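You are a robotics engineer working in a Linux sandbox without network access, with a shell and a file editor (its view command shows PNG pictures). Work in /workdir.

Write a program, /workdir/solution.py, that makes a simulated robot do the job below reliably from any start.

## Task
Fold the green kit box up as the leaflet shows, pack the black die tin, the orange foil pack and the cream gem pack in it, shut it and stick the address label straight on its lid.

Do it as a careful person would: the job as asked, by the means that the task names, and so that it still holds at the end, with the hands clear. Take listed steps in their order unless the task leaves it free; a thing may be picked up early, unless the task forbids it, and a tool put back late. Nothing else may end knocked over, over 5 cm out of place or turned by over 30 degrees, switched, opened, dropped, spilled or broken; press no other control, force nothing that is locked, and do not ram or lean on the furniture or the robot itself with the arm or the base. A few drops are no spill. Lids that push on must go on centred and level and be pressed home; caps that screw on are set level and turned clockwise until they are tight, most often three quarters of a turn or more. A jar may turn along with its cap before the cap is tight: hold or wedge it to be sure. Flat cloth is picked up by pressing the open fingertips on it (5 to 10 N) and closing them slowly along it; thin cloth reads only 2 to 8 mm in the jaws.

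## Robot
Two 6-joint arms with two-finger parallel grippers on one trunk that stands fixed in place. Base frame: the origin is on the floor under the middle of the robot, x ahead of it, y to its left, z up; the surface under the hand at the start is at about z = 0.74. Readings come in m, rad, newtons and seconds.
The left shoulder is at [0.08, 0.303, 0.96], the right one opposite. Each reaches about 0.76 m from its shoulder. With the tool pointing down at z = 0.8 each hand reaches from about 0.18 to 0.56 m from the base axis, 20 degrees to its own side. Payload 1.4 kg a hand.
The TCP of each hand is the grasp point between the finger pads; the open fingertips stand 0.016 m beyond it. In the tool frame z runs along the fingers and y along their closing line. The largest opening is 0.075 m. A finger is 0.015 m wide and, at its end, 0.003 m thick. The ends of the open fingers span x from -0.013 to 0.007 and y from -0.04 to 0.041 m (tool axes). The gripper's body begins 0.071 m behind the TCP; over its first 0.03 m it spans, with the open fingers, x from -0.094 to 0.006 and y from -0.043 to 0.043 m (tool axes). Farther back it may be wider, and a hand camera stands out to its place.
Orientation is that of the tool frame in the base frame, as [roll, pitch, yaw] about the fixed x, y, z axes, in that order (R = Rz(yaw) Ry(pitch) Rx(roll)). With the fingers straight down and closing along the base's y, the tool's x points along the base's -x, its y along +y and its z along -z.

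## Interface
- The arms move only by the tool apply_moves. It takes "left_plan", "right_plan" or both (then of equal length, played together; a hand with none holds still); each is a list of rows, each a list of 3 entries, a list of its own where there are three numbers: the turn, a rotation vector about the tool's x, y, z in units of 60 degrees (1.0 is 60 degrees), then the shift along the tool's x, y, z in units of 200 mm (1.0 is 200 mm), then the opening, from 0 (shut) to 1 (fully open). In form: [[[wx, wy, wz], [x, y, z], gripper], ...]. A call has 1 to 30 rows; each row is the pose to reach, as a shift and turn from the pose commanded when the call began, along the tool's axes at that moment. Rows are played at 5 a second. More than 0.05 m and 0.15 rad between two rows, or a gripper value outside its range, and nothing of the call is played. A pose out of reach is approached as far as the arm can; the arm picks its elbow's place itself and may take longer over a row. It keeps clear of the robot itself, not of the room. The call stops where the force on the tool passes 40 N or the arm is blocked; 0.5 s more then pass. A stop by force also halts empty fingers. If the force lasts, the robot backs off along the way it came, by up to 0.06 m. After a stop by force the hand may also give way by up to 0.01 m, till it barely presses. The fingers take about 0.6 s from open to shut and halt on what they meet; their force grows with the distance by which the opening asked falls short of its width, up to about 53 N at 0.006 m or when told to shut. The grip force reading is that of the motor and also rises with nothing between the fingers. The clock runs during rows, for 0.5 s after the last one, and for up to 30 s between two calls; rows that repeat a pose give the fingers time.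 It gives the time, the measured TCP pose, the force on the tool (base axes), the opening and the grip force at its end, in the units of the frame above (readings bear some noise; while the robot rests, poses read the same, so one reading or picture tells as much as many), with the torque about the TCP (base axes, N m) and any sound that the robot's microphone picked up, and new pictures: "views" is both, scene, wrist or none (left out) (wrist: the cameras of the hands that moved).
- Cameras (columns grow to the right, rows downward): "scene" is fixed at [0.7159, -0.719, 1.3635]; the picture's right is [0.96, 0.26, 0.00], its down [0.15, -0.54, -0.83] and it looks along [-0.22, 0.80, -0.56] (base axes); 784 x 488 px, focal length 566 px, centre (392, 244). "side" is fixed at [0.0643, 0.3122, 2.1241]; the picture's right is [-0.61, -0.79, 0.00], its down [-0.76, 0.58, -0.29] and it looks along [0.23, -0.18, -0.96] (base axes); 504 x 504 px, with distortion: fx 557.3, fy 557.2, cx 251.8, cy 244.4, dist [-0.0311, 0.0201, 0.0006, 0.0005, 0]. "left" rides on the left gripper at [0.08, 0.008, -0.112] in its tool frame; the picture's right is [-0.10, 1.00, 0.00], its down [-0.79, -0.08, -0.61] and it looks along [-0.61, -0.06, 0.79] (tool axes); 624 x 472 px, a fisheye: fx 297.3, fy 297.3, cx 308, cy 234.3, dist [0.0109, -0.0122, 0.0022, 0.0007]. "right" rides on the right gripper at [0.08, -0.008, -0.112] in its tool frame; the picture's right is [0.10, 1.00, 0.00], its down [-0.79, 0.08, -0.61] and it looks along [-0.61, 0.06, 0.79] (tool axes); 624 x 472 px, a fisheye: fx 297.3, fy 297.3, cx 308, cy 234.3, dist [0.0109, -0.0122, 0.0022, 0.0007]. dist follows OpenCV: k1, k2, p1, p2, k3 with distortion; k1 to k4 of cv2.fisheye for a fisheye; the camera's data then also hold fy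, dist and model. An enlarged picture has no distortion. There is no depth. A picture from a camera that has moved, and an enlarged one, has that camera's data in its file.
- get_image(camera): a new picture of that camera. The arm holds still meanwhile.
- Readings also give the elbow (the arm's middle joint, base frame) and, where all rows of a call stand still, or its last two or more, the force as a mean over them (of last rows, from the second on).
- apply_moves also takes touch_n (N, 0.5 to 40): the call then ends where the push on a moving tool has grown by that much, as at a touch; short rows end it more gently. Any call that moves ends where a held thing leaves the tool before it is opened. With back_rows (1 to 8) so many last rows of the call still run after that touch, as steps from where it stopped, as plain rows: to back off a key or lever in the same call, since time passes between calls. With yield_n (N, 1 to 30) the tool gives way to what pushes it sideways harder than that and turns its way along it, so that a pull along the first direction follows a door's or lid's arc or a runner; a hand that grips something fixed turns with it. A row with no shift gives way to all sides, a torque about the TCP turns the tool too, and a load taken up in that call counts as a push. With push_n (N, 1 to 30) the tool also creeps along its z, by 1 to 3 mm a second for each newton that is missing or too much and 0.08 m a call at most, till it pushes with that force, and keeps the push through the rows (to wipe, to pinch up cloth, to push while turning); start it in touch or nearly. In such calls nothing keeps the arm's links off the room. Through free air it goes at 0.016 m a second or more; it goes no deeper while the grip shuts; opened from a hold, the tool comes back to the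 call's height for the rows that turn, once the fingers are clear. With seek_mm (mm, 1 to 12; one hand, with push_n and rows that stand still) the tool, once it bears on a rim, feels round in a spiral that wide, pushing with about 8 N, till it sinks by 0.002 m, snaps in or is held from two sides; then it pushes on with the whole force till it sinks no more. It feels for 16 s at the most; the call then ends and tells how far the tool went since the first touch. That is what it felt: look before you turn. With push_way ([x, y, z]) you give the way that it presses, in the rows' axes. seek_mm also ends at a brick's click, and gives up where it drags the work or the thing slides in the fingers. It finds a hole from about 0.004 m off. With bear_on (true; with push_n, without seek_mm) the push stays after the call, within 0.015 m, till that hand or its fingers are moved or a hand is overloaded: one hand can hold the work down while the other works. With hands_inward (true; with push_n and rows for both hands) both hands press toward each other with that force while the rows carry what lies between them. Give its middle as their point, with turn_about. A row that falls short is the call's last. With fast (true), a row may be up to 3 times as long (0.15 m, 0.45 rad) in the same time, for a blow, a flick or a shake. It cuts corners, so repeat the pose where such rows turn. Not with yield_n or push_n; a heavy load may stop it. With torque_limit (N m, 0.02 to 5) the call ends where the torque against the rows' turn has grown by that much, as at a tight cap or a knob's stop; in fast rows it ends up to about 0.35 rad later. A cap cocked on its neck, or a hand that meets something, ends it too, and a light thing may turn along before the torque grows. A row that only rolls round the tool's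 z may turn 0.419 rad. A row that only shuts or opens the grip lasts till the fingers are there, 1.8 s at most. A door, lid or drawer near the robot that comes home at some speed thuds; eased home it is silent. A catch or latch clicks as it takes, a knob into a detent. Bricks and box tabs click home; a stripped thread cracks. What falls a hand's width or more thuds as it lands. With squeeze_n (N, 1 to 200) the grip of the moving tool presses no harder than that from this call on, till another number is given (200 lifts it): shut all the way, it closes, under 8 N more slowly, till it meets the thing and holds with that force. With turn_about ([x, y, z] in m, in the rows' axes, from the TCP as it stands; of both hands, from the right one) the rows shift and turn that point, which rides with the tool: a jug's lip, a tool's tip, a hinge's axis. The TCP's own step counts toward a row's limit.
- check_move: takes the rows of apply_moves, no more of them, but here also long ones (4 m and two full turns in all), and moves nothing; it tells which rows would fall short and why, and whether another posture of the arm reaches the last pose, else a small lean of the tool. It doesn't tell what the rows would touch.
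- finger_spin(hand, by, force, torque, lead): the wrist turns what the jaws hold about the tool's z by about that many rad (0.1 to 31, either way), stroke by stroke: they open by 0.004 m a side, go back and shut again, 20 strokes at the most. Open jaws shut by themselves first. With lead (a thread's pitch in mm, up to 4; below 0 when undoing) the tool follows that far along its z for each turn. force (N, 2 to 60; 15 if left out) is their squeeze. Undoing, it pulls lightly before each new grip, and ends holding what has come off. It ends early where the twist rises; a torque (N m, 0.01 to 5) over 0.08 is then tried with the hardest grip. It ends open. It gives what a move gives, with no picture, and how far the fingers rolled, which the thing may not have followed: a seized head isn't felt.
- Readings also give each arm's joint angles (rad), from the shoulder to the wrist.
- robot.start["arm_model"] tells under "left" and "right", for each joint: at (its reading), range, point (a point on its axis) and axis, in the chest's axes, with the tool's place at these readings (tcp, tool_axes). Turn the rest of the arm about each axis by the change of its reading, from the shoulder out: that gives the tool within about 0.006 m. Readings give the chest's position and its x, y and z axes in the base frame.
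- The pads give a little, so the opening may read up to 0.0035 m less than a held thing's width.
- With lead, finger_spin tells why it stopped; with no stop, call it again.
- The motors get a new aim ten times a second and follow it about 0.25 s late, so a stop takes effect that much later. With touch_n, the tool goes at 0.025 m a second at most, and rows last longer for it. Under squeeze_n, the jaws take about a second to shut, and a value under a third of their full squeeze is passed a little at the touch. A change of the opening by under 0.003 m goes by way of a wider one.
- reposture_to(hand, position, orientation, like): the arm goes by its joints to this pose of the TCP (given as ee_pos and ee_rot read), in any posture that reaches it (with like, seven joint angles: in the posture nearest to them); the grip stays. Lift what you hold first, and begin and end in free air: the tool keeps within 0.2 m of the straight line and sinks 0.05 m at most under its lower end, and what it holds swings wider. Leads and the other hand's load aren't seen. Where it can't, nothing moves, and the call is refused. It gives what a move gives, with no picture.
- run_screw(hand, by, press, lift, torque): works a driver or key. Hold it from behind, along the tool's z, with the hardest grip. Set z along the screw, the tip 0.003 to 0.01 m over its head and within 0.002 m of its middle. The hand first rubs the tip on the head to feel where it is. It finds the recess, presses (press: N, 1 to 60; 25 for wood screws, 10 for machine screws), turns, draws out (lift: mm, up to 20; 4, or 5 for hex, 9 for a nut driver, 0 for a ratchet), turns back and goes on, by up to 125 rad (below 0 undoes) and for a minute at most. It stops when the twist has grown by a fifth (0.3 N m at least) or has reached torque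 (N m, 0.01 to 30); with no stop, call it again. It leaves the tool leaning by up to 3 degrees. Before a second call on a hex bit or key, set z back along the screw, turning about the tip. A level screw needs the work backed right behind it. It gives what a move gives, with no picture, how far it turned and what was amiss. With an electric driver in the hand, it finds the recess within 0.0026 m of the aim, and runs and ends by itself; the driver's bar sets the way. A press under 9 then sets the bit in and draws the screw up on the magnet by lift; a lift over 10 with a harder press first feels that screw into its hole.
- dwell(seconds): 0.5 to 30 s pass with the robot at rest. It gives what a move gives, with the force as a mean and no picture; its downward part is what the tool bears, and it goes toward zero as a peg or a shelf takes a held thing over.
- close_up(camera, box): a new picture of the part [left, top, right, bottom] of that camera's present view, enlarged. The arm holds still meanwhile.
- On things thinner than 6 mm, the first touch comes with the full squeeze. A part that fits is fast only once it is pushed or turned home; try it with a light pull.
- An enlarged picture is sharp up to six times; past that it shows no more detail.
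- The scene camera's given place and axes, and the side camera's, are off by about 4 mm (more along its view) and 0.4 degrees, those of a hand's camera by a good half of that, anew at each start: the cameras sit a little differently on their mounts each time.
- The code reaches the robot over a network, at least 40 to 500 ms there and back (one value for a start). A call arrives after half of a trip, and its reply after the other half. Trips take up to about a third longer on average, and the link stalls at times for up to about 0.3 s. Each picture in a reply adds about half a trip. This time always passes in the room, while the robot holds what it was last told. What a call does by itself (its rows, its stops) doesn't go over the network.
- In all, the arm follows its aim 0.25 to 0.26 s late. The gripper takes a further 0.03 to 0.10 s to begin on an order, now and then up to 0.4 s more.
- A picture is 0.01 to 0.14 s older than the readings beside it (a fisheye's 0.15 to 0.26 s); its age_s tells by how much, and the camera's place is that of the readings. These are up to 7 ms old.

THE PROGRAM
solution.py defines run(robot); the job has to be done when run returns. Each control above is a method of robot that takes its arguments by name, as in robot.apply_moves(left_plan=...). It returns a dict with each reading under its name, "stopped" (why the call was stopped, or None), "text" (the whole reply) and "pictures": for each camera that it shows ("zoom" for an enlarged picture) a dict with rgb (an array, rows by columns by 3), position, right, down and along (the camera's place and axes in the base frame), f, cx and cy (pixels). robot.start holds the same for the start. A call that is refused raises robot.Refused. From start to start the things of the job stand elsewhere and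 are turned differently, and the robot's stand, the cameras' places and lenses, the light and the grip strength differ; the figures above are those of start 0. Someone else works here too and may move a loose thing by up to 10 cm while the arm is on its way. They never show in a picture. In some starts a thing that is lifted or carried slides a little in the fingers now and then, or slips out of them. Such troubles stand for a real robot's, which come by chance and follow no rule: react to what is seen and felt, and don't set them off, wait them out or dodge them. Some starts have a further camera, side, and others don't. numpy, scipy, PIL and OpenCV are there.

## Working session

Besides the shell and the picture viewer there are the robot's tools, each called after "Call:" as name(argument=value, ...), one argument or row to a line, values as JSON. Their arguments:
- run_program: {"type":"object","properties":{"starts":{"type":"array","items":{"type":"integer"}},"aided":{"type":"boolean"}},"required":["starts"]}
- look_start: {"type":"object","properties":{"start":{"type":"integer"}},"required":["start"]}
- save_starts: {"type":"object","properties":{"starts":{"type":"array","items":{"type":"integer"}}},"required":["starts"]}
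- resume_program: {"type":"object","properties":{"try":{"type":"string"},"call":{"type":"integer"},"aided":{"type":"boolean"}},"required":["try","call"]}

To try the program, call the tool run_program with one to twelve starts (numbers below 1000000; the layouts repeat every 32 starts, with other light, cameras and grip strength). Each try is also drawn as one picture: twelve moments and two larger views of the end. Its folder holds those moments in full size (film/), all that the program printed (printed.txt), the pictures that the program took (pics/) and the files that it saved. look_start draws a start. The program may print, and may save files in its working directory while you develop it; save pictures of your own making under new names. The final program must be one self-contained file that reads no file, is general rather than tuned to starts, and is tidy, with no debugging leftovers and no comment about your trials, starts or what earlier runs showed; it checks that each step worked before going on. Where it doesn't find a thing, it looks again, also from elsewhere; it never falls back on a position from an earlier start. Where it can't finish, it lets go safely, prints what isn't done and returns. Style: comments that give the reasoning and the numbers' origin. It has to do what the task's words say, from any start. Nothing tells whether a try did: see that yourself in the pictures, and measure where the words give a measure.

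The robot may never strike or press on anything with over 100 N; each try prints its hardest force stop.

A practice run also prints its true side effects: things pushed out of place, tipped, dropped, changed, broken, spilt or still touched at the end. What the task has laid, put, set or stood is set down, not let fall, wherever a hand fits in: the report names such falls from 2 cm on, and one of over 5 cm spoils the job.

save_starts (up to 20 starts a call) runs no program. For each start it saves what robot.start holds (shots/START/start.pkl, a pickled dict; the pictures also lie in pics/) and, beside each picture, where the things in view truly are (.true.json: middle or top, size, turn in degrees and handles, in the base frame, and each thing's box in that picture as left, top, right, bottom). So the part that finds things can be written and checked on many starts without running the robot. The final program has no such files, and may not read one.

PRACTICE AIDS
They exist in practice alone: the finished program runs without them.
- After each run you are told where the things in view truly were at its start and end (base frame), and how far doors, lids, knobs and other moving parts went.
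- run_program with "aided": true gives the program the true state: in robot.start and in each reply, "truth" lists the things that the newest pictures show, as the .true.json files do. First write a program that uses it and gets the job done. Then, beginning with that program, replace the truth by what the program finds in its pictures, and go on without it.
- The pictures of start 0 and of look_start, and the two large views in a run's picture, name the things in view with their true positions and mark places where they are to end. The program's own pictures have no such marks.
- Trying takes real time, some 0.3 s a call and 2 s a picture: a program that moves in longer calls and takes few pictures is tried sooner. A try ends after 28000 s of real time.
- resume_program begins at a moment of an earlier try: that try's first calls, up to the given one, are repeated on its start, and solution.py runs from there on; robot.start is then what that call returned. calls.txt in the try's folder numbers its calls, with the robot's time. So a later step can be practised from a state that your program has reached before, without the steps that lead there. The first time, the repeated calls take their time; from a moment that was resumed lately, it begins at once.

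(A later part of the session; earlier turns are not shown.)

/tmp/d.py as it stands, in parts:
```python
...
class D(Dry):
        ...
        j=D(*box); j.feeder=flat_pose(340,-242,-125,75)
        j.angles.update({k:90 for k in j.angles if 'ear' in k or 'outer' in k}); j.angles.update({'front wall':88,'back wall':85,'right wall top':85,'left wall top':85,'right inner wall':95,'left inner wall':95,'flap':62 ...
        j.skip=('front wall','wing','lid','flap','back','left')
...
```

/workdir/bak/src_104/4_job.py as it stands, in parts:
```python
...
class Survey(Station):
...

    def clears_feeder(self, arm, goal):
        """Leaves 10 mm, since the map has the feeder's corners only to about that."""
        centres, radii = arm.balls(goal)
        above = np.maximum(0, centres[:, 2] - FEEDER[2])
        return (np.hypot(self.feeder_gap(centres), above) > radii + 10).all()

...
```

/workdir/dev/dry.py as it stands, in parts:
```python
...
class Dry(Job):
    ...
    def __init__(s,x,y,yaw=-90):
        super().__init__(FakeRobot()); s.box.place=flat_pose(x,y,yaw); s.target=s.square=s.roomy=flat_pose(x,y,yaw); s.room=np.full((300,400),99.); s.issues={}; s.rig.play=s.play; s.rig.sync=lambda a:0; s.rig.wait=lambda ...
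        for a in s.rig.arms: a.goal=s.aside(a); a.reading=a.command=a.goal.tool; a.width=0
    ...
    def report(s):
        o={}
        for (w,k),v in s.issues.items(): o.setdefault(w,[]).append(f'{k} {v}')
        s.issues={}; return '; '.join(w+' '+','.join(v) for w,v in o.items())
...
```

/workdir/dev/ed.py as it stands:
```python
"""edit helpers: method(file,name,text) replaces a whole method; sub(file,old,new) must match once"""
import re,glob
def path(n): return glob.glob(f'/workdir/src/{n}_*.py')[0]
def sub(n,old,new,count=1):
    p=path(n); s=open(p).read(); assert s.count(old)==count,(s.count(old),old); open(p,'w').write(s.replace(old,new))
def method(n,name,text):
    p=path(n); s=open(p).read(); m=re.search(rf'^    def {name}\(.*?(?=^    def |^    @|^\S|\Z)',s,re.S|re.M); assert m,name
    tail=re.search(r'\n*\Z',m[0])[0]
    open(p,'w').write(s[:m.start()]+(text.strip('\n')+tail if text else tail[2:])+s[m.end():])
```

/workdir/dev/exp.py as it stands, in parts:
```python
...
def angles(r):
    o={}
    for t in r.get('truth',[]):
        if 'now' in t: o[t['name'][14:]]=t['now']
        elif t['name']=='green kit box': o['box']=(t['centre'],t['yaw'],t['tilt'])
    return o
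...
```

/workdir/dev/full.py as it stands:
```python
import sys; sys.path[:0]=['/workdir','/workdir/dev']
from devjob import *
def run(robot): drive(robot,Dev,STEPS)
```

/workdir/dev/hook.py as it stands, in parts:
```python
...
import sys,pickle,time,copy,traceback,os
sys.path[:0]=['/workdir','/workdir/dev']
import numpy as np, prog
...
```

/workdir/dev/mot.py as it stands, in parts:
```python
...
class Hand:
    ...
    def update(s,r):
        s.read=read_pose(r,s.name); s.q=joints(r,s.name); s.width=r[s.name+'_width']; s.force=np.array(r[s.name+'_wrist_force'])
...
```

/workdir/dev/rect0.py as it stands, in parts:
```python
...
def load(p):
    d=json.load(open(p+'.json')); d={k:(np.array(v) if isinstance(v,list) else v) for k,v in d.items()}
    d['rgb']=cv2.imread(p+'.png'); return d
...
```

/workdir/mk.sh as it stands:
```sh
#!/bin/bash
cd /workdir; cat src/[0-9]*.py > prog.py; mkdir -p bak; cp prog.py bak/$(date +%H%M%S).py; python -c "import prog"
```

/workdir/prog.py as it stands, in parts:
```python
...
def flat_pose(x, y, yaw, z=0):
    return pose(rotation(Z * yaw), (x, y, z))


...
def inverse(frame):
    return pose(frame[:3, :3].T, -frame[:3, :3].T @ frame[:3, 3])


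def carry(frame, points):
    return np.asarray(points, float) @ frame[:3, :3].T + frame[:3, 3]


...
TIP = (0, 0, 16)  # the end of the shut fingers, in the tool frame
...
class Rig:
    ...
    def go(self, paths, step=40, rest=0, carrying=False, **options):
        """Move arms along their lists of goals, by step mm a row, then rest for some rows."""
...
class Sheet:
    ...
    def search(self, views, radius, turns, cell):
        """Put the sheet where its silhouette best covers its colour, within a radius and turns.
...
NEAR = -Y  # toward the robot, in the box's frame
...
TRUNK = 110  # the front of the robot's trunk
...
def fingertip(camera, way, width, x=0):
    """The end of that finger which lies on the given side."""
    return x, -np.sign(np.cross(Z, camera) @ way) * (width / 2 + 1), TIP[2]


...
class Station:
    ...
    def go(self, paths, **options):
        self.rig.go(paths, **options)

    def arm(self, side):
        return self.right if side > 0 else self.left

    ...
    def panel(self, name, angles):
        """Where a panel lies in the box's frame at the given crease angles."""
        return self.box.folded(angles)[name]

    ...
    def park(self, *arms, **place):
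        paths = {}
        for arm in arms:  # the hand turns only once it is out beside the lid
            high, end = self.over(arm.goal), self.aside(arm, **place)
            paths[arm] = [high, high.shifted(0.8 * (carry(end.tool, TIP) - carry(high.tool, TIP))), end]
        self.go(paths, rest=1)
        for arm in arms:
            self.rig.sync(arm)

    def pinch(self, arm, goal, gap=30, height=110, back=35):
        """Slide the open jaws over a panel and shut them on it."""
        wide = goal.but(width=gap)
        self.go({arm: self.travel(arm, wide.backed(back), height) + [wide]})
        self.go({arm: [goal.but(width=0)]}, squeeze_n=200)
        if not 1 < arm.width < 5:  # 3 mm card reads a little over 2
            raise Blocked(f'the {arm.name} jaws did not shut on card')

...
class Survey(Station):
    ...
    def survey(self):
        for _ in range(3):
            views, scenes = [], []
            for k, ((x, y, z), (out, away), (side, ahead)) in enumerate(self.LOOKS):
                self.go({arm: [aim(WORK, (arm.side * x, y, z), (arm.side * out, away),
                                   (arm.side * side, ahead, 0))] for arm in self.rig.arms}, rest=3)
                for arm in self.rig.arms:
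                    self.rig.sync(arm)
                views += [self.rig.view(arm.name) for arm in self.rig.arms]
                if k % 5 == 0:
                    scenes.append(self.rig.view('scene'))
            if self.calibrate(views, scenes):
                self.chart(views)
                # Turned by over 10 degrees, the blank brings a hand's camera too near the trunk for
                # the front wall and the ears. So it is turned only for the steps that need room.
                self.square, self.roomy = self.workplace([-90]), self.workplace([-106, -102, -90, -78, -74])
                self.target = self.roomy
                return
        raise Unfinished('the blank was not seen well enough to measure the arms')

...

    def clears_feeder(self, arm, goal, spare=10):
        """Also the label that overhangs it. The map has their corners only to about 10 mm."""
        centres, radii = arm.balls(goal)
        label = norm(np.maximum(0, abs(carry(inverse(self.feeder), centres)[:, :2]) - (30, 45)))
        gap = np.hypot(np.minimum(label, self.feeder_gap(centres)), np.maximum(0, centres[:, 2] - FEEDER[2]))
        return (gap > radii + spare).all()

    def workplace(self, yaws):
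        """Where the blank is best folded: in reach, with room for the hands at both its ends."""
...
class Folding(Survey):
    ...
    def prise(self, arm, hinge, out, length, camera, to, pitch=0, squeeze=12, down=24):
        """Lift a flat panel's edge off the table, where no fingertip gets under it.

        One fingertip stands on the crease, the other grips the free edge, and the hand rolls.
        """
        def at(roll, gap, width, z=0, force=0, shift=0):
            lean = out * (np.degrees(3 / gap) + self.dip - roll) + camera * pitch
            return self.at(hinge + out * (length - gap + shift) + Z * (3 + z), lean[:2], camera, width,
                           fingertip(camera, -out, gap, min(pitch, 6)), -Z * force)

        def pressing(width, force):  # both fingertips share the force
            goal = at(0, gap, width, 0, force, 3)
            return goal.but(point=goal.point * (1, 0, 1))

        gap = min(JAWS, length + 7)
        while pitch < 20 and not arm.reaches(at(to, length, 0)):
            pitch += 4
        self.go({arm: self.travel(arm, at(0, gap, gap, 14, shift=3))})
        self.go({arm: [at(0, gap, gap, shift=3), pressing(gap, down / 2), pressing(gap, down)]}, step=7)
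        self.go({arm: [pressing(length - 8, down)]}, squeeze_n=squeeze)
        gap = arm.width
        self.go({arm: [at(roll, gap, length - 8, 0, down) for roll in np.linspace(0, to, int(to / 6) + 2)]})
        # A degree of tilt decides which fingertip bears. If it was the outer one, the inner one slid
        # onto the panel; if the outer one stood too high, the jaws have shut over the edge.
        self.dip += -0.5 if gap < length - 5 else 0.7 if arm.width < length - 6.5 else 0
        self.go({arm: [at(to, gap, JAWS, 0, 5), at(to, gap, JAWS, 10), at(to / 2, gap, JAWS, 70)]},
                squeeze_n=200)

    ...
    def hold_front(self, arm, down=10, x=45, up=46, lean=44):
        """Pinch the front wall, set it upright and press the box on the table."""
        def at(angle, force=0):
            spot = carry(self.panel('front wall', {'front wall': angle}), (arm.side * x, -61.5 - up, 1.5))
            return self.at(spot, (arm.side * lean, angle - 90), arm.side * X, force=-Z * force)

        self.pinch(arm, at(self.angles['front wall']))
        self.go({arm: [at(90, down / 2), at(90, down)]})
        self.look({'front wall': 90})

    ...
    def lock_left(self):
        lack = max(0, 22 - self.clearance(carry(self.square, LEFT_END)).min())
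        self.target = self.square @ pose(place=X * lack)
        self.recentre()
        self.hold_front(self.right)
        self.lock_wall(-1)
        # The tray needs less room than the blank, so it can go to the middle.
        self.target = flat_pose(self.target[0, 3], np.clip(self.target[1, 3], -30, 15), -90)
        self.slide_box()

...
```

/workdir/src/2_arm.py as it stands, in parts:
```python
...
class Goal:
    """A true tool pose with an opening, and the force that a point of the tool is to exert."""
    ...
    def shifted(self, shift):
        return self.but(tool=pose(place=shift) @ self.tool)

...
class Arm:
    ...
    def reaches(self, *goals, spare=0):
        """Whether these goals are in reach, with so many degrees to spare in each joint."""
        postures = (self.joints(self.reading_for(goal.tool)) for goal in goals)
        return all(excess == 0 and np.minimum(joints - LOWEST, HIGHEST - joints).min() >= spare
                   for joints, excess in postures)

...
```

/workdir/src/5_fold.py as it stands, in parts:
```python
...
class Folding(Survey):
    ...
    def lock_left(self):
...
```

```bash
cd /workdir; tail -32 runs/104_start31/log.txt | cut -c1-220; grep -n "squeeze_wall\|STOP\|left the" runs/104_start57/log.txt | cut -c1-200 | tail -22
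```

```text
  . 203 hold_down L (-42,28,2) e(-3.2,-0.1,-1.7) r1 F(-2,-1,25) w0.0
  . 204 fold_over R (160,90,17) e(0.8,-0.4,1.5) r0 F(0,-0,1) w0.0
  . 205 fold_over R (144,90,2.9) e(5,-0.5,-1.8) r1 F(5,-2,-0) w0.0
  . 206 fold_over R (57,90,22) e(0.2,0.2,-0.7) r0 F(2,-5,2) w0.0
  . 208 fold_over R (118,90,92) e(2,-1.1,-3.1) r1 F(-0,3,-1) w0.0
 look 213 0.78 966 (384,-65,-92) err (-1.1,4.1,10) Rbackear 86/87
  . 214 hold_down R (42,28,16) e(-0.4,2.4,2) r0 F(1,-1,2) w0.0
  . 215 hold_down R (42,28,2) e(4.1,0.3,-2.2) r1 F(-0,0,23) w0.0
  . 216 fold_over L (-160,90,17) e(0.1,0.9,1.3) r0 F(-1,-0,2) w0.0
  . 217 fold_over L (-144,90,2.9) e(0.6,-0.4,-0.1) r0 F(-4,-2,2) w0.0
  . 218 fold_over L (-57,90,22) e(0.9,0.8,0.2) r1 F(-3,-5,2) w0.0
  . 220 fold_over L (-118,90,92) e(-1.4,1,-3.6) r1 F(1,1,-2) w0.0
 look 225 0.78 1043 (384,-67,-92) err (-1.0,3.7,11) Lbackear 88/?
== turn_in_ears call 225 t 372
  . 226 hold_down L (-30,-20,16) e(-1.8,5.1,0.8) r0 F(0,1,1) w0.0
  . 227 hold_down L (-30,-20,2) e(-4.6,1,-1.8) r0 F(-3,-1,27) w0.0
  . 228 pinch R (96,94,30) e(0.8,0,1.3) r0 F(-1,2,-0) w37.7
  . 229 pinch R (96,94,30) e(0.6,-0.2,1) r0 F(-1,2,2) w2.1
  . 230 turn_back_wall R (95,65,44) e(5.3,0.3,-2.9) r3 F(1,7,1) w2.2
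 look 235 0.85 888 (369,-65,-94) err (-1.6,2.8,10) back 26/26 Rbackear 89/90 Lbackear 79/?
  . 236 pinch L (-98,85,43) e(-0.3,-1,2.7) r0 F(0,2,2) w37.8
  . 237 pinch L (-98,85,43) e(1.5,-2.1,0.3) r1 F(-0,-3,-0) w2.1
  . 238 release R (95,45,91) e(-0.8,0.6,-2.1) r0 F(-1,4,-1) w22.1
  . 239 hold_down R (142,-15,16) e(1.3,1.3,2.6) r1 F(-1,0,3) w0.0
  . 240 hold_down R (142,-15,2) e(2.8,-4,-1.1) r1 F(2,-2,26) w0.0
  . 241 turn_back_wall L (-95,43,46) e(-0.7,-3.3,-4) r1 F(0,1,8) w2.1
 look 245 0.70 645 (365,-63,-93) err (-1.2,3.4,8.4) back 77/77
  . 246 release L (-93,-2,79) e(1.2,0.1,2.4) r1 F(3,1,-3) w22.1
  ! 247 ["left hand out of reach, approached as far as the arm can: row 4 (row 4: the arm would meet the robot's body; short by 0.015 m and 0.0 rad)"]
  STOP park 962 Blocked("left hand out of reach, approached as far as the arm can: row 4 (row 4: the arm would meet the robot's body; short by 0.015 m and 0.0 rad)")
FAILED Blocked("left hand out of reach, approached as far as the arm can: row 4 (row 4: the arm would meet the robot's body; short by 0.015 m and 0.0 rad)") ['lock_right:1636', 'raise_back_wall:1509', 'park:962', 'go:24'
== failed call 247 t 404
136:  . 300 squeeze_wall R (94,-36,81) e(0.9,3.1,2.5) r1 F(-0,-2,7) w8.8
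137:  . 301 squeeze_wall R (92,-36,79) e(0.4,1.7,0.8) r1 F(1,-1,2) w16.2
138:  ! 302 ['stopped in row 3 (right hand): the held thing left the tool; the commanded pose is now the measured one']
139:  ! 303 ['stopped in row 1 (right hand): the held thing left the tool; the commanded pose is now the measured one']
140:  ! 304 ['stopped in row 1 (right hand): the held thing left the tool; the commanded pose is now the measured one']
141:  ! 305 ['stopped in row 3 (right hand): the held thing left the tool; the commanded pose is now the measured one']
142:  STOP squeeze_wall 1605 Blocked('stopped in row 3 (right hand): the held thing left the tool; the commanded pose is now the measured one')
143:  . 305 squeeze_wall R (94,-36,79) e(0.2,1,0.2) r1 F(-0,1,-1) w10.0
```

```bash
cd /workdir; cat > /tmp/e.py <<'E'
import sys; sys.path[:0]=['/workdir/dev']
from ed import *
sub(4,"def clears_feeder(self, arm, goal, spare=10):","def clears_feeder(self, arm, goal):")
sub(4,"radii + spare","radii + 10")
sub(4,'''            paths[arm] = [high, high.shifted(0.8 * (carry(end.tool, TIP) - carry(high.tool, TIP))), end]
''','''            shift = 0.8 * (carry(end.tool, TIP) - carry(high.tool, TIP))
            # A leaning hand's camera hangs low, where the trunk stands out by 90 mm more for it.
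            shift[0] = max(shift[0], min(0, TRUNK + 90 - (high.tool @ arm.mount)[0, 3]))
            paths[arm] = [high, high.shifted(shift), end]
''')
sub(4,'''                self.target = self.roomy
                return''','''                # The tray needs less room than the blank, so that can go to the middle.
                self.middle = flat_pose(self.square[0, 3], np.clip(self.square[1, 3], -30, 15), -90)
                self.target = self.roomy
                return''')
sub(5,'''        # The tray needs less room than the blank, so it can go to the middle.
        self.target = flat_pose(self.target[0, 3], np.clip(self.target[1, 3], -30, 15), -90)
''','''        self.target = self.middle
''')
sub(5,'''        while pitch < 20 and not arm.reaches(at(to, length, 0)):
''','''        while pitch < 20 and not (arm.reaches(at(to, length, 0)) and self.clears_feeder(arm, at(0, gap, gap))):
''')
sub(5,'''        self.pinch(arm, at(self.angles['front wall']))
        self.go({arm: [at(90, down / 2)''','''        at_middle = Goal(self.middle @ inverse(self.box.place) @ at(90).tool, 0)
        if not (self.clears_feeder(arm, at(90)) and self.clears_feeder(arm, at_middle)):
            x, up, lean = 55, 54, 36  # this lifts the camera over the feeder
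        self.pinch(arm, at(self.angles['front wall']))
        self.go({arm: [at(90, down / 2)''')
E
python /tmp/e.py; ./mk.sh; awk 'length>110{print FILENAME": "FNR": "length}' src/*; cat > /tmp/s2.py <<'E'
import sys,glob,re; sys.path[:0]=['/workdir','/workdir/dev','/tmp']
from hook import *
seen={}
for f in sorted(glob.glob('runs/*/survey.pkl')):
    m=re.search(r'runs/(\d+)_start(\d+)',f)
    if int(m[1])>=97: seen[int(m[2])%32]=f
for k in sorted(seen):
    job,_,truth=pickle.load(open(seen[k],'rb'))
    if not hasattr(job,'near_edge'): job.near_edge=0
    sq,ro=job.workplace([-90]),job.workplace([-106,-102,-90,-78,-74])
    job.box.place=flat_pose(sq[0,3],np.clip(sq[1,3],-30,15),-90); arm=job.right; res=[]
    for x,up,lean in ((45,46,44),(38,47,50),(55,54,36)):
        spot = carry(job.panel('front wall', {'front wall': 90}), (x, -61.5 - up, 1.5))
        res.append(int(job.clears_feeder(arm,job.at(spot,(lean,0),X))))
    job.box.place=ro; pp=[]
    for hinge,out,length,camera,p0,a in ((X*174.1,X,67.1,NEAR,0,job.right),(X*95+Y*90,X,57.4,NEAR,25,job.right)):
        def at(roll,gap,width,pitch,shift=0):
            lean = out * (np.degrees(3 / gap) - roll) + camera * pitch
            return job.at(hinge + out * (length - gap + shift) + Z * 3, lean[:2], camera, width,fingertip(camera, -out, gap, min(pitch, 6)))
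        p=p0
        while p<20 and not job.clears_feeder(a,at(0,74,74,p)): p+=4
        pp.append(p)
    print(k,res,pp,end=' | ')
E
python /tmp/s2.py
```

```text
src/5_fold.py: 50: 111
0 [1, 1, 1] [0, 25] | 1 [1, 1, 1] [0, 25] | 2 [1, 1, 1] [0, 25] | 3 [1, 1, 1] [0, 25] | 4 [1, 1, 1] [0, 25] | 5 [1, 1, 1] [0, 25] | 6 [1, 1, 1] [0, 25] | 7 [1, 1, 1] [0, 25] | 8 [1, 1, 1] [0, 25] | 9 [1, 1, 1] [0, 25] | 10 [1, 1, 1] [0, 25] | 11 [1, 1, 1] [0, 25] | 12 [1, 1, 1] [0, 25] | 13 [1, 1, 1] [0, 25] | 14 [1, 1, 1] [0, 25] | 15 [1, 1, 1] [0, 25] | 16 [0, 0, 0] [0, 25] | 17 [1, 1, 1] [0, 25] | 18 [1, 1, 1] [0, 25] | 19 [1, 1, 1] [0, 25] | 25 [1, 1, 1] [0, 25] | 26 [1, 1, 1] [0, 25] | 27 [1, 1, 1] [16, 25] | 31 [1, 1, 1] [0, 25] | 
```

```bash
cd /workdir; cat > /tmp/e.py <<'E'
import sys; sys.path[:0]=['/workdir/dev']
from ed import *
sub(5,'''        while pitch < 20 and not (arm.reaches(at(to, length, 0)) and self.clears_feeder(arm, at(0, gap, gap))):
''','''        while pitch < 20 and not (arm.reaches(at(to, gap, 0)) and self.clears_feeder(arm, at(0, gap, gap))):
'''.replace('at(to, gap, 0)','at(to, length, 0)').replace("self.clears_feeder(arm, at(0, gap, gap))):","\n                                  self.clears_feeder(arm, at(0, gap, gap))):").replace(" and \n                                  ","\n                                  and "))
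E
python /tmp/e.py; sed -n 48,54p src/5_fold.py; ./mk.sh; sed -i 's/s.target=s.square=s.roomy=/s.target=s.square=s.roomy=s.middle=/' dev/dry.py; cat > /tmp/d4.py <<'E'
import sys; sys.path[:0]=['/workdir','/workdir/dev','/tmp']
from d import *
j=D(395,120,-90); j.feeder=flat_pose(340,-242,-125,75); j.middle=flat_pose(395,15,-90)
j.angles.update({k:90 for k in j.angles if 'ear' in k}); j.angles.update({'front wall':88,'back wall':85,'right outer wall':90,'right wall top':85,'right inner wall':95,'left inner wall':14})
j.skip=('front wall','left inner','left wall','left outer')
j.lock_left(); print(j.report())
j=D(365,-63,-93); j.left.goal=j.at((-93,-2,79),(0,-56),width=22); j.left.reading=j.left.command=j.left.goal.tool
j.park(j.left); print(j.report())
E
python /tmp/d4.py; cp dev/full.py solution.py
```

```text
        gap = min(JAWS, length + 7)
        while pitch < 20 and not (arm.reaches(at(to, length, 0))
                                  and self.clears_feeder(arm, at(0, gap, gap))):
            pitch += 4
        self.go({arm: self.travel(arm, at(0, gap, gap, 14, shift=3))})
        self.go({arm: [at(0, gap, gap, shift=3), pressing(gap, down / 2), pressing(gap, down)]}, step=7)
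squeeze_wall:10 l tip/Lfrontear 2,l tip/Lbackear 2,l finger/Lfrontear 2,l finger/Lbackear 2; squeeze_wall:12 l tip/Lfrontear 3,l tip/Lbackear 3,l finger/Lfrontear 3,l finger/Lbackear 3; squeeze_wall:13 l tip/Lfrontear 3,l tip/Lbackear 3,l finger/Lfrontear 3,l finger/Lbackear 3; press:2 l tip/Lfrontear 3,l tip/Lbackear 3,l finger/Lfrontear 3,l finger/Lbackear 3; press:5 l tip/Lfrontear 3,l tip/Lbackear 3,l finger/Lfrontear 3,l finger/Lbackear 3; slide_box:5 r tip/Rwalltop 0,r tip/Rinner 0,r tip/Rfrontear 0,r tip/Router 0
<module>:7 shelf l 156
```

Call:
run_program(
  starts=[91,123,80,112,63,89,40,71,76,82,35,61],
  aided=true,
)

```text
start 91: the program ran to its end; ended at 508 s after 299 calls; force stops 4, the hardest at 45 N; side effects: kit box left back ear is still touched; picture: runs/106_start91/film.png
truly, at the start (base frame, m): green kit box middle [0.395, 0.016, 0.741], turned -54.0 degrees; black die tin middle [0.398, 0.33, 0.757], turned -179.0 degrees; green kit box inside top [0.399, 0.019, 0.743], turned -54.0 degrees; orange foil pack middle [0.404, 0.425, 0.758], turned 177.0 degrees; cream gem pack middle [0.409, 0.515, 0.757], turned 173.0 degrees; address label middle [0.424, -0.272, 0.815], turned -115.0 degrees; green kit box front wall middle [0.318, -0.041, 0.741], turned to 0.0 degrees (shut 90.0, open 0.0); green kit box left front ear middle [0.246, 0.059, 0.741], turned to -0.0 degrees (shut 90.0, open 0.0); green kit box left outer wall middle [0.317, 0.123, 0.741], turned to 0.0 degrees (shut 90.0, open 0.0); green kit box left wall top middle [0.294, 0.154, 0.741], turned to 0.0 degrees (shut 90.0, open 0.0); green kit box left inner wall middle [0.272, 0.184, 0.741], turned to 0.0 degrees (shut 90.0, open 0.0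); green kit box right front ear middle [0.392, -0.139, 0.741], turned to -0.0 degrees (shut 90.0, open 0.0); green kit box left back ear middle [0.399, 0.171, 0.741], turned to 0.0 degrees (shut 90.0, open 0.0); green kit box back wall middle [0.473, 0.073, 0.741], turned to -0.0 degrees (shut 90.0, open 0.0); green kit box right outer wall middle [0.474, -0.091, 0.741], turned to 0.0 degrees (shut 90.0, open 0.0); kit goods board middle [0.404, 0.425, 0.744], turned 177.0 degrees
truly, at the end (base frame, m): green kit box middle [0.4, 0.025, 0.742], turned -95.0 degrees; black die tin middle [0.399, 0.332, 0.757], turned -179.0 degrees; green kit box inside top [0.404, 0.025, 0.743], turned -95.0 degrees; orange foil pack middle [0.404, 0.426, 0.758], turned 177.0 degrees; cream gem pack middle [0.409, 0.516, 0.757], turned 173.0 degrees; address label middle [0.412, -0.268, 0.815], turned -118.0 degrees; green kit box left back ear middle [0.443, 0.117, 0.776], turned to 90.0 degrees (shut 90.0, open 0.0); green kit box left front ear middle [0.373, 0.125, 0.775], turned to 85.2 degrees (shut 90.0, open 0.0); green kit box left outer wall middle [0.411, 0.158, 0.742], turned to 0.1 degrees (shut 90.0, open 0.0); green kit box left lid wing middle [0.475, 0.132, 0.871], turned to 0.3 degrees (shut 90.0, open 0.0); green kit box left wall top middle [0.414, 0.195, 0.742], turned to 0.4 degrees (shut 90.0, open 0.0); green kit box back wall middle [0.462, 0.02, 0.776], turned to 88.0 degrees (shut 90.0, open 0.0); green kit box left inner wall middle [0.417, 0.231, 0.75], turned to 14.4 degrees (shut 90.0, open 0.0); green kit box right lid wing middle [0.456, -0.093, 0.871], turned to 0.2 degrees (shut 90.0, open 0.0); green kit box front wall middle [0.338, 0.03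, 0.776], turned to 88.7 degrees (shut 90.0, open 0.0); green kit box lid middle [0.466, 0.02, 0.87], turned to 0.1 degrees (shut 90.0, open 0.0)
truly, parts that move: green kit box front wall turns from 90 (shut) to 0 (open) degrees: 0 at the start, 0 to 153.1 on the way, 88.7 at the end; green kit box left front ear turns from 90 (shut) to 0 (open) degrees: -0 at the start, -51.8 to 166.7 on the way, 85.2 at the end; green kit box left outer wall turns from 90 (shut) to 0 (open) degrees: 0 at the start, -0.1 to 0.2 on the way, 0.1 at the end; green kit box left wall top turns from 90 (shut) to 0 (open) degrees: 0 at the start, 0 to 4.6 on the way, 0.4 at the end; green kit box left inner wall turns from 90 (shut) to 0 (open) degrees: 0 at the start, 0 to 39.5 on the way, 14.4 at the end; green kit box right front ear turns from 90 (shut) to 0 (open) degrees: -0 at the start, -51.8 to 163.4 on the way, 86.8 at the end; green kit box left back ear turns from 90 (shut) to 0 (open) degrees: 0 at the start, 0 to 153.4 on the way, 90 at the end; green kit box back wall turns from 90 (shut) to 0 (open) degrees: -0 at the start, -0.1 to 88 on the way, 88 at the end

start 123: the program ran to its end; ended at 563 s after 380 calls; force stops 0; side effects: kit box right side is still touched; picture: runs/106_start123/film.png
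truly, at the start (base frame, m): green kit box middle [0.395, 0.016, 0.741], turned -54.0 degrees; black die tin middle [0.398, 0.33, 0.757], turned -179.0 degrees; green kit box inside top [0.399, 0.019, 0.743], turned -54.0 degrees; orange foil pack middle [0.404, 0.425, 0.758], turned 177.0 degrees; cream gem pack middle [0.409, 0.515, 0.757], turned 173.0 degrees; address label middle [0.424, -0.272, 0.815], turned -115.0 degrees; kit goods board middle [0.404, 0.425, 0.744], turned 177.0 degrees; label feeder middle [0.459, -0.288, 0.777], turned -115.0 degrees; green kit box left back ear middle [0.399, 0.171, 0.741], turned to 0.0 degrees (shut 90.0, open 0.0); green kit box left inner wall middle [0.272, 0.184, 0.741], turned to 0.0 degrees (shut 90.0, open 0.0); green kit box left lid wing middle [0.482, 0.22, 0.741], turned to 0.0 degrees (shut 90.0, open 0.0); green kit box left wall top middle [0.294, 0.154, 0.741], turned to 0.0 degrees (shut 90.0, open 0.0); green kit box left outer wall middle [0.317, 0.123, 0.741], turned to 0.0 degrees (shut 90.0, open 0.0); green kit box right front ear middle [0.392, -0.139, 0.741], turned to -0.0 degrees (shut 90.0, open 0.0); green kit box lid middle [0.549, 0.129, 0.741], turned to 0.0 degrees (shut 90.0, open 0.0); green kit box back wall middle [0.473, 0.073, 0.741], turned to -0.0 degrees (shut 90.0, open 0.0)
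truly, at the end (base frame, m): green kit box middle [0.371, 0.033, 0.764], turned -106.0 degrees; black die tin middle [0.421, 0.378, 0.757], turned -174.0 degrees; green kit box inside top [0.375, 0.032, 0.764], turned -106.0 degrees; orange foil pack middle [0.425, 0.464, 0.758], turned 178.0 degrees; cream gem pack middle [0.427, 0.554, 0.757], turned 175.0 degrees; address label middle [0.424, -0.272, 0.815], turned -115.0 degrees; green kit box right outer wall middle [0.334, -0.095, 0.764], turned to -0.0 degrees (shut 90.0, open 0.0); green kit box right wall top middle [0.323, -0.131, 0.764], turned to 0.5 degrees (shut 90.0, open 0.0); green kit box right front ear middle [0.323, -0.056, 0.81], turned to 82.8 degrees (shut 90.0, open 0.0); green kit box right inner wall middle [0.317, -0.166, 0.775], turned to 19.4 degrees (shut 90.0, open 0.0); green kit box right back ear middle [0.429, -0.089, 0.77], turned to 77.8 degrees (shut 90.0, open 0.0); green kit box left front ear middle [0.379, 0.132, 0.81], turned to 84.9 degrees (shut 90.0, open 0.0); green kit box front wall middle [0.326, 0.046, 0.82], turned to 85.9 degrees (shut 90.0, open 0.0); green kit box left inner wall middle [0.433, 0.23, 0.773], turned to 15.3 degrees (shut 90.0, open 0.0); green kit box left wall top middle [0.42, 0.197, 0.765], turned to 0.4 degrees (shut 90.0, open 0.0); green kit box left outer wall middle [0.409, 0.16, 0.764], turned to 0.2 degrees (shut 90.0, open 0.0)
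truly, parts that move: green kit box left back ear turns from 90 (shut) to 0 (open) degrees: 0 at the start, 0 to 153.9 on the way, 87.5 at the end; green kit box left inner wall turns from 90 (shut) to 0 (open) degrees: 0 at the start, 0 to 41.8 on the way, 15.3 at the end; green kit box left lid wing turns from 90 (shut) to 0 (open) degrees: 0 at the start, 0 to 0.3 on the way, 0.2 at the end; green kit box left wall top turns from 90 (shut) to 0 (open) degrees: 0 at the start, -1.1 to 7.4 on the way, 0.4 at the end; green kit box left outer wall turns from 90 (shut) to 0 (open) degrees: 0 at the start, -0.1 to 5.9 on the way, 0.2 at the end; green kit box right front ear turns from 90 (shut) to 0 (open) degrees: -0 at the start, -46.5 to 161.1 on the way, 82.8 at the end; green kit box lid turns from 90 (shut) to 0 (open) degrees: 0 at the start, -1.6 to 0.1 on the way, -1.1 at the end; green kit box back wall turns from 90 (shut) to 0 (open) degrees: -0 at the start, -0.2 to 63.6 on the way, 22.5 at the end

start 80: the program ran to its end; ended at 545 s after 369 calls; force stops 0; side effects: kit dies was dropped, not set down; black die tin was let fall 7 cm into its place; picture: runs/106_start80/film.png
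truly, at the start (base frame, m): green kit box middle [0.45, 0.116, 0.741], turned 163.0 degrees; black die tin middle [0.313, 0.606, 0.757], turned 56.0 degrees; green kit box inside top [0.448, 0.112, 0.743], turned 163.0 degrees; orange foil pack middle [0.388, 0.548, 0.758], turned 53.0 degrees; cream gem pack middle [0.46, 0.493, 0.757], turned 49.0 degrees; address label middle [0.34, -0.242, 0.815], turned -125.0 degrees; label feeder middle [0.371, -0.263, 0.777], turned -125.0 degrees; green kit box tuck flap middle [0.369, -0.153, 0.741], turned to -0.0 degrees (shut 90.0, open 0.0); green kit box right front ear middle [0.359, 0.242, 0.741], turned to -0.0 degrees (shut 90.0, open 0.0); green kit box right inner wall middle [0.25, 0.175, 0.741], turned to 0.0 degrees (shut 90.0, open 0.0); green kit box right wall top middle [0.286, 0.165, 0.741], turned to 0.0 degrees (shut 90.0, open 0.0); green kit box right outer wall middle [0.322, 0.154, 0.741], turned to 0.0 degrees (shut 90.0, open 0.0); green kit box lid middle [0.395, -0.067, 0.741], turned to 0.0 degrees (shut 90.0, open 0.0); kit goods board middle [0.388, 0.548, 0.744], turned 53.0 degrees; green kit box left lid wing middle [0.503, -0.099, 0.741], turned to 0.0 degrees (shut 90.0, open 0.0); green kit box right lid wing middle [0.287, -0.035, 0.741], turned to 0.0 degrees (shut 90.0, open 0.0)
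truly, at the end (base frame, m): green kit box middle [0.402, 0.03, 0.741], turned -88.0 degrees; black die tin middle [0.316, 0.51, 0.765], turned 27.0 degrees; green kit box inside top [0.406, 0.031, 0.743], turned -88.0 degrees; orange foil pack middle [0.388, 0.548, 0.758], turned 52.0 degrees; cream gem pack middle [0.46, 0.493, 0.757], turned 49.0 degrees; address label middle [0.34, -0.242, 0.815], turned -125.0 degrees; green kit box lid middle [0.476, 0.033, 0.87], turned to -0.1 degrees (shut 90.0, open 0.0); green kit box left wall top middle [0.398, 0.126, 0.811], turned to 90.0 degrees (shut 90.0, open 0.0); label feeder middle [0.371, -0.263, 0.777], turned -125.0 degrees; green kit box front wall middle [0.34, 0.028, 0.776], turned to 89.5 degrees (shut 90.0, open 0.0); green kit box left inner wall middle [0.399, 0.122, 0.777], turned to 89.4 degrees (shut 90.0, open 0.0); green kit box left front ear middle [0.364, 0.124, 0.775], turned to 89.5 degrees (shut 90.0, open 0.0); green kit box left outer wall middle [0.398, 0.129, 0.776], turned to 89.6 degrees (shut 90.0, open 0.0); green kit box tuck flap middle [0.484, 0.033, 0.96], turned to 0.0 degrees (shut 90.0, open 0.0); green kit box left lid wing middle [0.472, 0.146, 0.87], turned to 0.3 degrees (shut 90.0, open 0.0); green kit box back wall middle [0.466, 0.033, 0.776], turned to 84.5 degrees (shut 90.0, open 0.0)
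truly, parts that move: green kit box tuck flap turns from 90 (shut) to 0 (open) degrees: -0 at the start, -0 to -0 on the way, 0 at the end; green kit box right front ear turns from 90 (shut) to 0 (open) degrees: -0 at the start, -34.4 to 162.7 on the way, 89.5 at the end; green kit box right inner wall turns from 90 (shut) to 0 (open) degrees: 0 at the start, 0 to 139.3 on the way, 88.8 at the end; green kit box right wall top turns from 90 (shut) to 0 (open) degrees: 0 at the start, -1.5 to 91 on the way, 90.6 at the end; green kit box right outer wall turns from 90 (shut) to 0 (open) degrees: 0 at the start, -0.1 to 90.4 on the way, 89.6 at the end; green kit box lid turns from 90 (shut) to 0 (open) degrees: 0 at the start, -0.1 to 0.1 on the way, -0.1 at the end; green kit box left lid wing turns from 90 (shut) to 0 (open) degrees: 0 at the start, 0 to 0.4 on the way, 0.3 at the end; green kit box right lid wing turns from 90 (shut) to 0 (open) degrees: 0 at the start, 0 to 0.6 on the way, 0.5 at the end

start 112: the program ran to its end; ended at 969 s after 523 calls; force stops 0; side effects: none; picture: runs/106_start112/film.png
truly, at the start (base frame, m): green kit box middle [0.45, 0.116, 0.741], turned 163.0 degrees; black die tin middle [0.313, 0.606, 0.757], turned 56.0 degrees; green kit box inside top [0.448, 0.112, 0.743], turned 163.0 degrees; orange foil pack middle [0.388, 0.548, 0.758], turned 53.0 degrees; cream gem pack middle [0.46, 0.493, 0.757], turned 49.0 degrees; address label middle [0.34, -0.242, 0.815], turned -125.0 degrees; green kit box right lid wing middle [0.287, -0.035, 0.741], turned to 0.0 degrees (shut 90.0, open 0.0); green kit box right back ear middle [0.305, 0.06, 0.741], turned to 0.0 degrees (shut 90.0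, open 0.0); green kit box lid middle [0.395, -0.067, 0.741], turned to 0.0 degrees (shut 90.0, open 0.0); green kit box back wall middle [0.422, 0.024, 0.741], turned to -0.0 degrees (shut 90.0, open 0.0); green kit box right outer wall middle [0.322, 0.154, 0.741], turned to 0.0 degrees (shut 90.0, open 0.0); green kit box right wall top middle [0.286, 0.165, 0.741], turned to 0.0 degrees (shut 90.0, open 0.0); green kit box tuck flap middle [0.369, -0.153, 0.741], turned to -0.0 degrees (shut 90.0, open 0.0); green kit box right inner wall middle [0.25, 0.175, 0.741], turned to 0.0 degrees (shut 90.0, open 0.0); green kit box left lid wing middle [0.503, -0.099, 0.741], turned to 0.0 degrees (shut 90.0, open 0.0); kit goods board middle [0.388, 0.548, 0.744], turned 53.0 degrees
truly, at the end (base frame, m): green kit box middle [0.446, 0.019, 0.741], turned -110.0 degrees; black die tin middle [0.413, 0.003, 0.751], turned -109.0 degrees; orange foil pack middle [0.475, -0.017, 0.752], turned -113.0 degrees; address label middle [0.455, 0.019, 0.81], turned -20.0 degrees; label feeder middle [0.371, -0.263, 0.777], turned -125.0 degrees; green kit box right wall top middle [0.414, -0.071, 0.811], turned to 88.3 degrees (shut 90.0, open 0.0); green kit box right back ear middle [0.449, -0.083, 0.777], turned to 89.5 degrees (shut 90.0, open 0.0); green kit box left wall top middle [0.478, 0.109, 0.811], turned to 88.0 degrees (shut 90.0, open 0.0); green kit box left front ear middle [0.445, 0.12, 0.775], turned to 89.5 degrees (shut 90.0, open 0.0); green kit box right outer wall middle [0.413, -0.074, 0.776], turned to 89.6 degrees (shut 90.0, open 0.0); green kit box right lid wing middle [0.425, -0.065, 0.782], turned to 90.9 degrees (shut 90.0, open 0.0); green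 kit box right inner wall middle [0.415, -0.067, 0.777], turned to 91.1 degrees (shut 90.0, open 0.0); green kit box right front ear middle [0.381, -0.059, 0.775], turned to 89.5 degrees (shut 90.0, open 0.0); green kit box left outer wall middle [0.479, 0.112, 0.776], turned to 89.6 degrees (shut 90.0, open 0.0); green kit box left inner wall middle [0.476, 0.105, 0.777], turned to 91.4 degrees (shut 90.0, open 0.0); green kit box left lid wing middle [0.483, 0.099, 0.782], turned to 89.2 degrees (shut 90.0, open 0.0)
truly, parts that move: green kit box right lid wing turns from 90 (shut) to 0 (open) degrees: 0 at the start, 0 to 158.9 on the way, 90.9 at the end; green kit box right back ear turns from 90 (shut) to 0 (open) degrees: 0 at the start, 0 to 149.6 on the way, 89.5 at the end; green kit box lid turns from 90 (shut) to 0 (open) degrees: 0 at the start, -4 to 97.4 on the way, 97.4 at the end; green kit box back wall turns from 90 (shut) to 0 (open) degrees: -0 at the start, -0.2 to 89.3 on the way, 84.8 at the end; green kit box right outer wall turns from 90 (shut) to 0 (open) degrees: 0 at the start, -0.1 to 90.4 on the way, 89.6 at the end; green kit box right wall top turns from 90 (shut) to 0 (open) degrees: 0 at the start, -0.9 to 89.6 on the way, 88.3 at the end; green kit box tuck flap turns from 90 (shut) to 0 (open) degrees: -0 at the start, -0.1 to 118.5 on the way, 81.6 at the end; green kit box right inner wall turns from 90 (shut) to 0 (open) degrees: 0 at the start, 0 to 138.7 on the way, 91.1 at the end

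start 63: the program ran to its end; ended at 882 s after 553 calls; force stops 0; side effects: none; picture: runs/106_start63/film.png
truly, at the start (base frame, m): green kit box middle [0.481, -0.025, 0.741], turned 158.0 degrees; black die tin middle [0.535, 0.248, 0.757], turned -89.0 degrees; green kit box inside top [0.479, -0.029, 0.743], turned 158.0 degrees; orange foil pack middle [0.44, 0.253, 0.758], turned -93.0 degrees; cream gem pack middle [0.351, 0.257, 0.757], turned -97.0 degrees; address label middle [0.415, -0.465, 0.815], turned -76.0 degrees; green kit box right front ear middle [0.402, 0.108, 0.741], turned to -0.0 degrees (shut 90.0, open 0.0); kit goods board middle [0.44, 0.253, 0.744], turned -93.0 degrees; green kit box right inner wall middle [0.287, 0.052, 0.741], turned to 0.0 degrees (shut 90.0, open 0.0); green kit box right wall top middle [0.322, 0.038, 0.741], turned to 0.0 degrees (shut 90.0, open 0.0); green kit box right outer wall middle [0.357, 0.024, 0.741], turned to 0.0 degrees (shut 90.0, open 0.0); label feeder middle [0.452, -0.456, 0.777], turned -76.0 degrees; green kit box front wall middle [0.516, 0.064, 0.741], turned to 0.0 degrees (shut 90.0, open 0.0); green kit box tuck flap middle [0.376, -0.287, 0.741], turned to -0.0 degrees (shut 90.0, open 0.0); green kit box right back ear middle [0.332, -0.068, 0.741], turned to 0.0 degrees (shut 90.0, open 0.0); green kit box lid middle [0.41, -0.202, 0.741], turned to 0.0 degrees (shut 90.0, open 0.0)
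truly, at the end (base frame, m): green kit box middle [0.382, -0.033, 0.741], turned -88.0 degrees; black die tin middle [0.366, -0.054, 0.751], turned 92.0 degrees; green kit box inside top [0.386, -0.033, 0.743], turned -88.0 degrees; orange foil pack middle [0.424, -0.054, 0.752], turned -88.0 degrees; cream gem pack middle [0.369, 0.022, 0.751], turned -176.0 degrees; address label middle [0.392, -0.033, 0.81], turned 2.0 degrees; green kit box left wall top middle [0.379, 0.062, 0.811], turned to 88.9 degrees (shut 90.0, open 0.0); green kit box right wall top middle [0.385, -0.128, 0.811], turned to 89.1 degrees (shut 90.0, open 0.0); green kit box left outer wall middle [0.379, 0.065, 0.776], turned to 89.6 degrees (shut 90.0, open 0.0); green kit box left front ear middle [0.345, 0.061, 0.774], turned to 89.6 degrees (shut 90.0, open 0.0); green kit box right front ear middle [0.352, -0.129, 0.774], turned to 89.6 degrees (shut 90.0, open 0.0); green kit box left inner wall middle [0.379, 0.058, 0.777], turned to 90.5 degrees (shut 90.0, open 0.0); green kit box right outer wall middle [0.385, -0.132, 0.776], turned to 89.6 degrees (shut 90.0, open 0.0); green kit box left lid wing middle [0.388, 0.054, 0.782], turned to 89.8 degrees (shut 90.0, open 0.0); green kit box right inner wall middle [0.385, -0.125, 0.777], turned to 90.3 degrees (shut 90.0, open 0.0); green kit box right lid wing middle [0.394, -0.12, 0.782], turned to 89.9 degrees (shut 90.0, open 0.0)
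truly, parts that move: green kit box right front ear turns from 90 (shut) to 0 (open) degrees: -0 at the start, -57.4 to 163.9 on the way, 89.6 at the end; green kit box right inner wall turns from 90 (shut) to 0 (open) degrees: 0 at the start, 0 to 139.7 on the way, 90.3 at the end; green kit box right wall top turns from 90 (shut) to 0 (open) degrees: 0 at the start, -1.1 to 89.7 on the way, 89.1 at the end; green kit box right outer wall turns from 90 (shut) to 0 (open) degrees: 0 at the start, -0.1 to 90.4 on the way, 89.6 at the end; green kit box front wall turns from 90 (shut) to 0 (open) degrees: 0 at the start, 0 to 154.7 on the way, 90.7 at the end; green kit box tuck flap turns from 90 (shut) to 0 (open) degrees: -0 at the start, -0.1 to 121.1 on the way, 81.2 at the end; green kit box right back ear turns from 90 (shut) to 0 (open) degrees: 0 at the start, 0 to 148.9 on the way, 89.5 at the end; green kit box lid turns from 90 (shut) to 0 (open) degrees: 0 at the start, -5.1 to 97.8 on the way, 97.8 at the end

start 89: the program ran to its end; ended at 848 s after 529 calls; force stops 0; side effects: none; picture: runs/106_start89/film.png
truly, at the start (base frame, m): green kit box middle [0.538, -0.037, 0.741], turned 134.0 degrees; black die tin middle [0.41, 0.268, 0.757], turned 128.0 degrees; green kit box inside top [0.535, -0.04, 0.743], turned 134.0 degrees; orange foil pack middle [0.489, 0.321, 0.758], turned 124.0 degrees; cream gem pack middle [0.563, 0.371, 0.757], turned 120.0 degrees; address label middle [0.514, -0.469, 0.815], turned -108.0 degrees; green kit box right inner wall middle [0.393, 0.113, 0.741], turned to 0.0 degrees (shut 90.0, open 0.0); kit goods board middle [0.489, 0.321, 0.744], turned 124.0 degrees; green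 kit box right lid wing middle [0.322, -0.088, 0.741], turned to 0.0 degrees (shut 90.0, open 0.0); green kit box right wall top middle [0.419, 0.086, 0.741], turned to 0.0 degrees (shut 90.0, open 0.0); green kit box lid middle [0.401, -0.169, 0.741], turned to 0.0 degrees (shut 90.0, open 0.0); green kit box tuck flap middle [0.335, -0.232, 0.741], turned to -0.0 degrees (shut 90.0, open 0.0); green kit box right back ear middle [0.385, -0.015, 0.741], turned to 0.0 degrees (shut 90.0, open 0.0); green kit box right outer wall middle [0.446, 0.059, 0.741], turned to 0.0 degrees (shut 90.0, open 0.0); green kit box right front ear middle [0.521, 0.117, 0.741], turned to -0.0 degrees (shut 90.0, open 0.0); green kit box back wall middle [0.469, -0.104, 0.741], turned to -0.0 degrees (shut 90.0, open 0.0)
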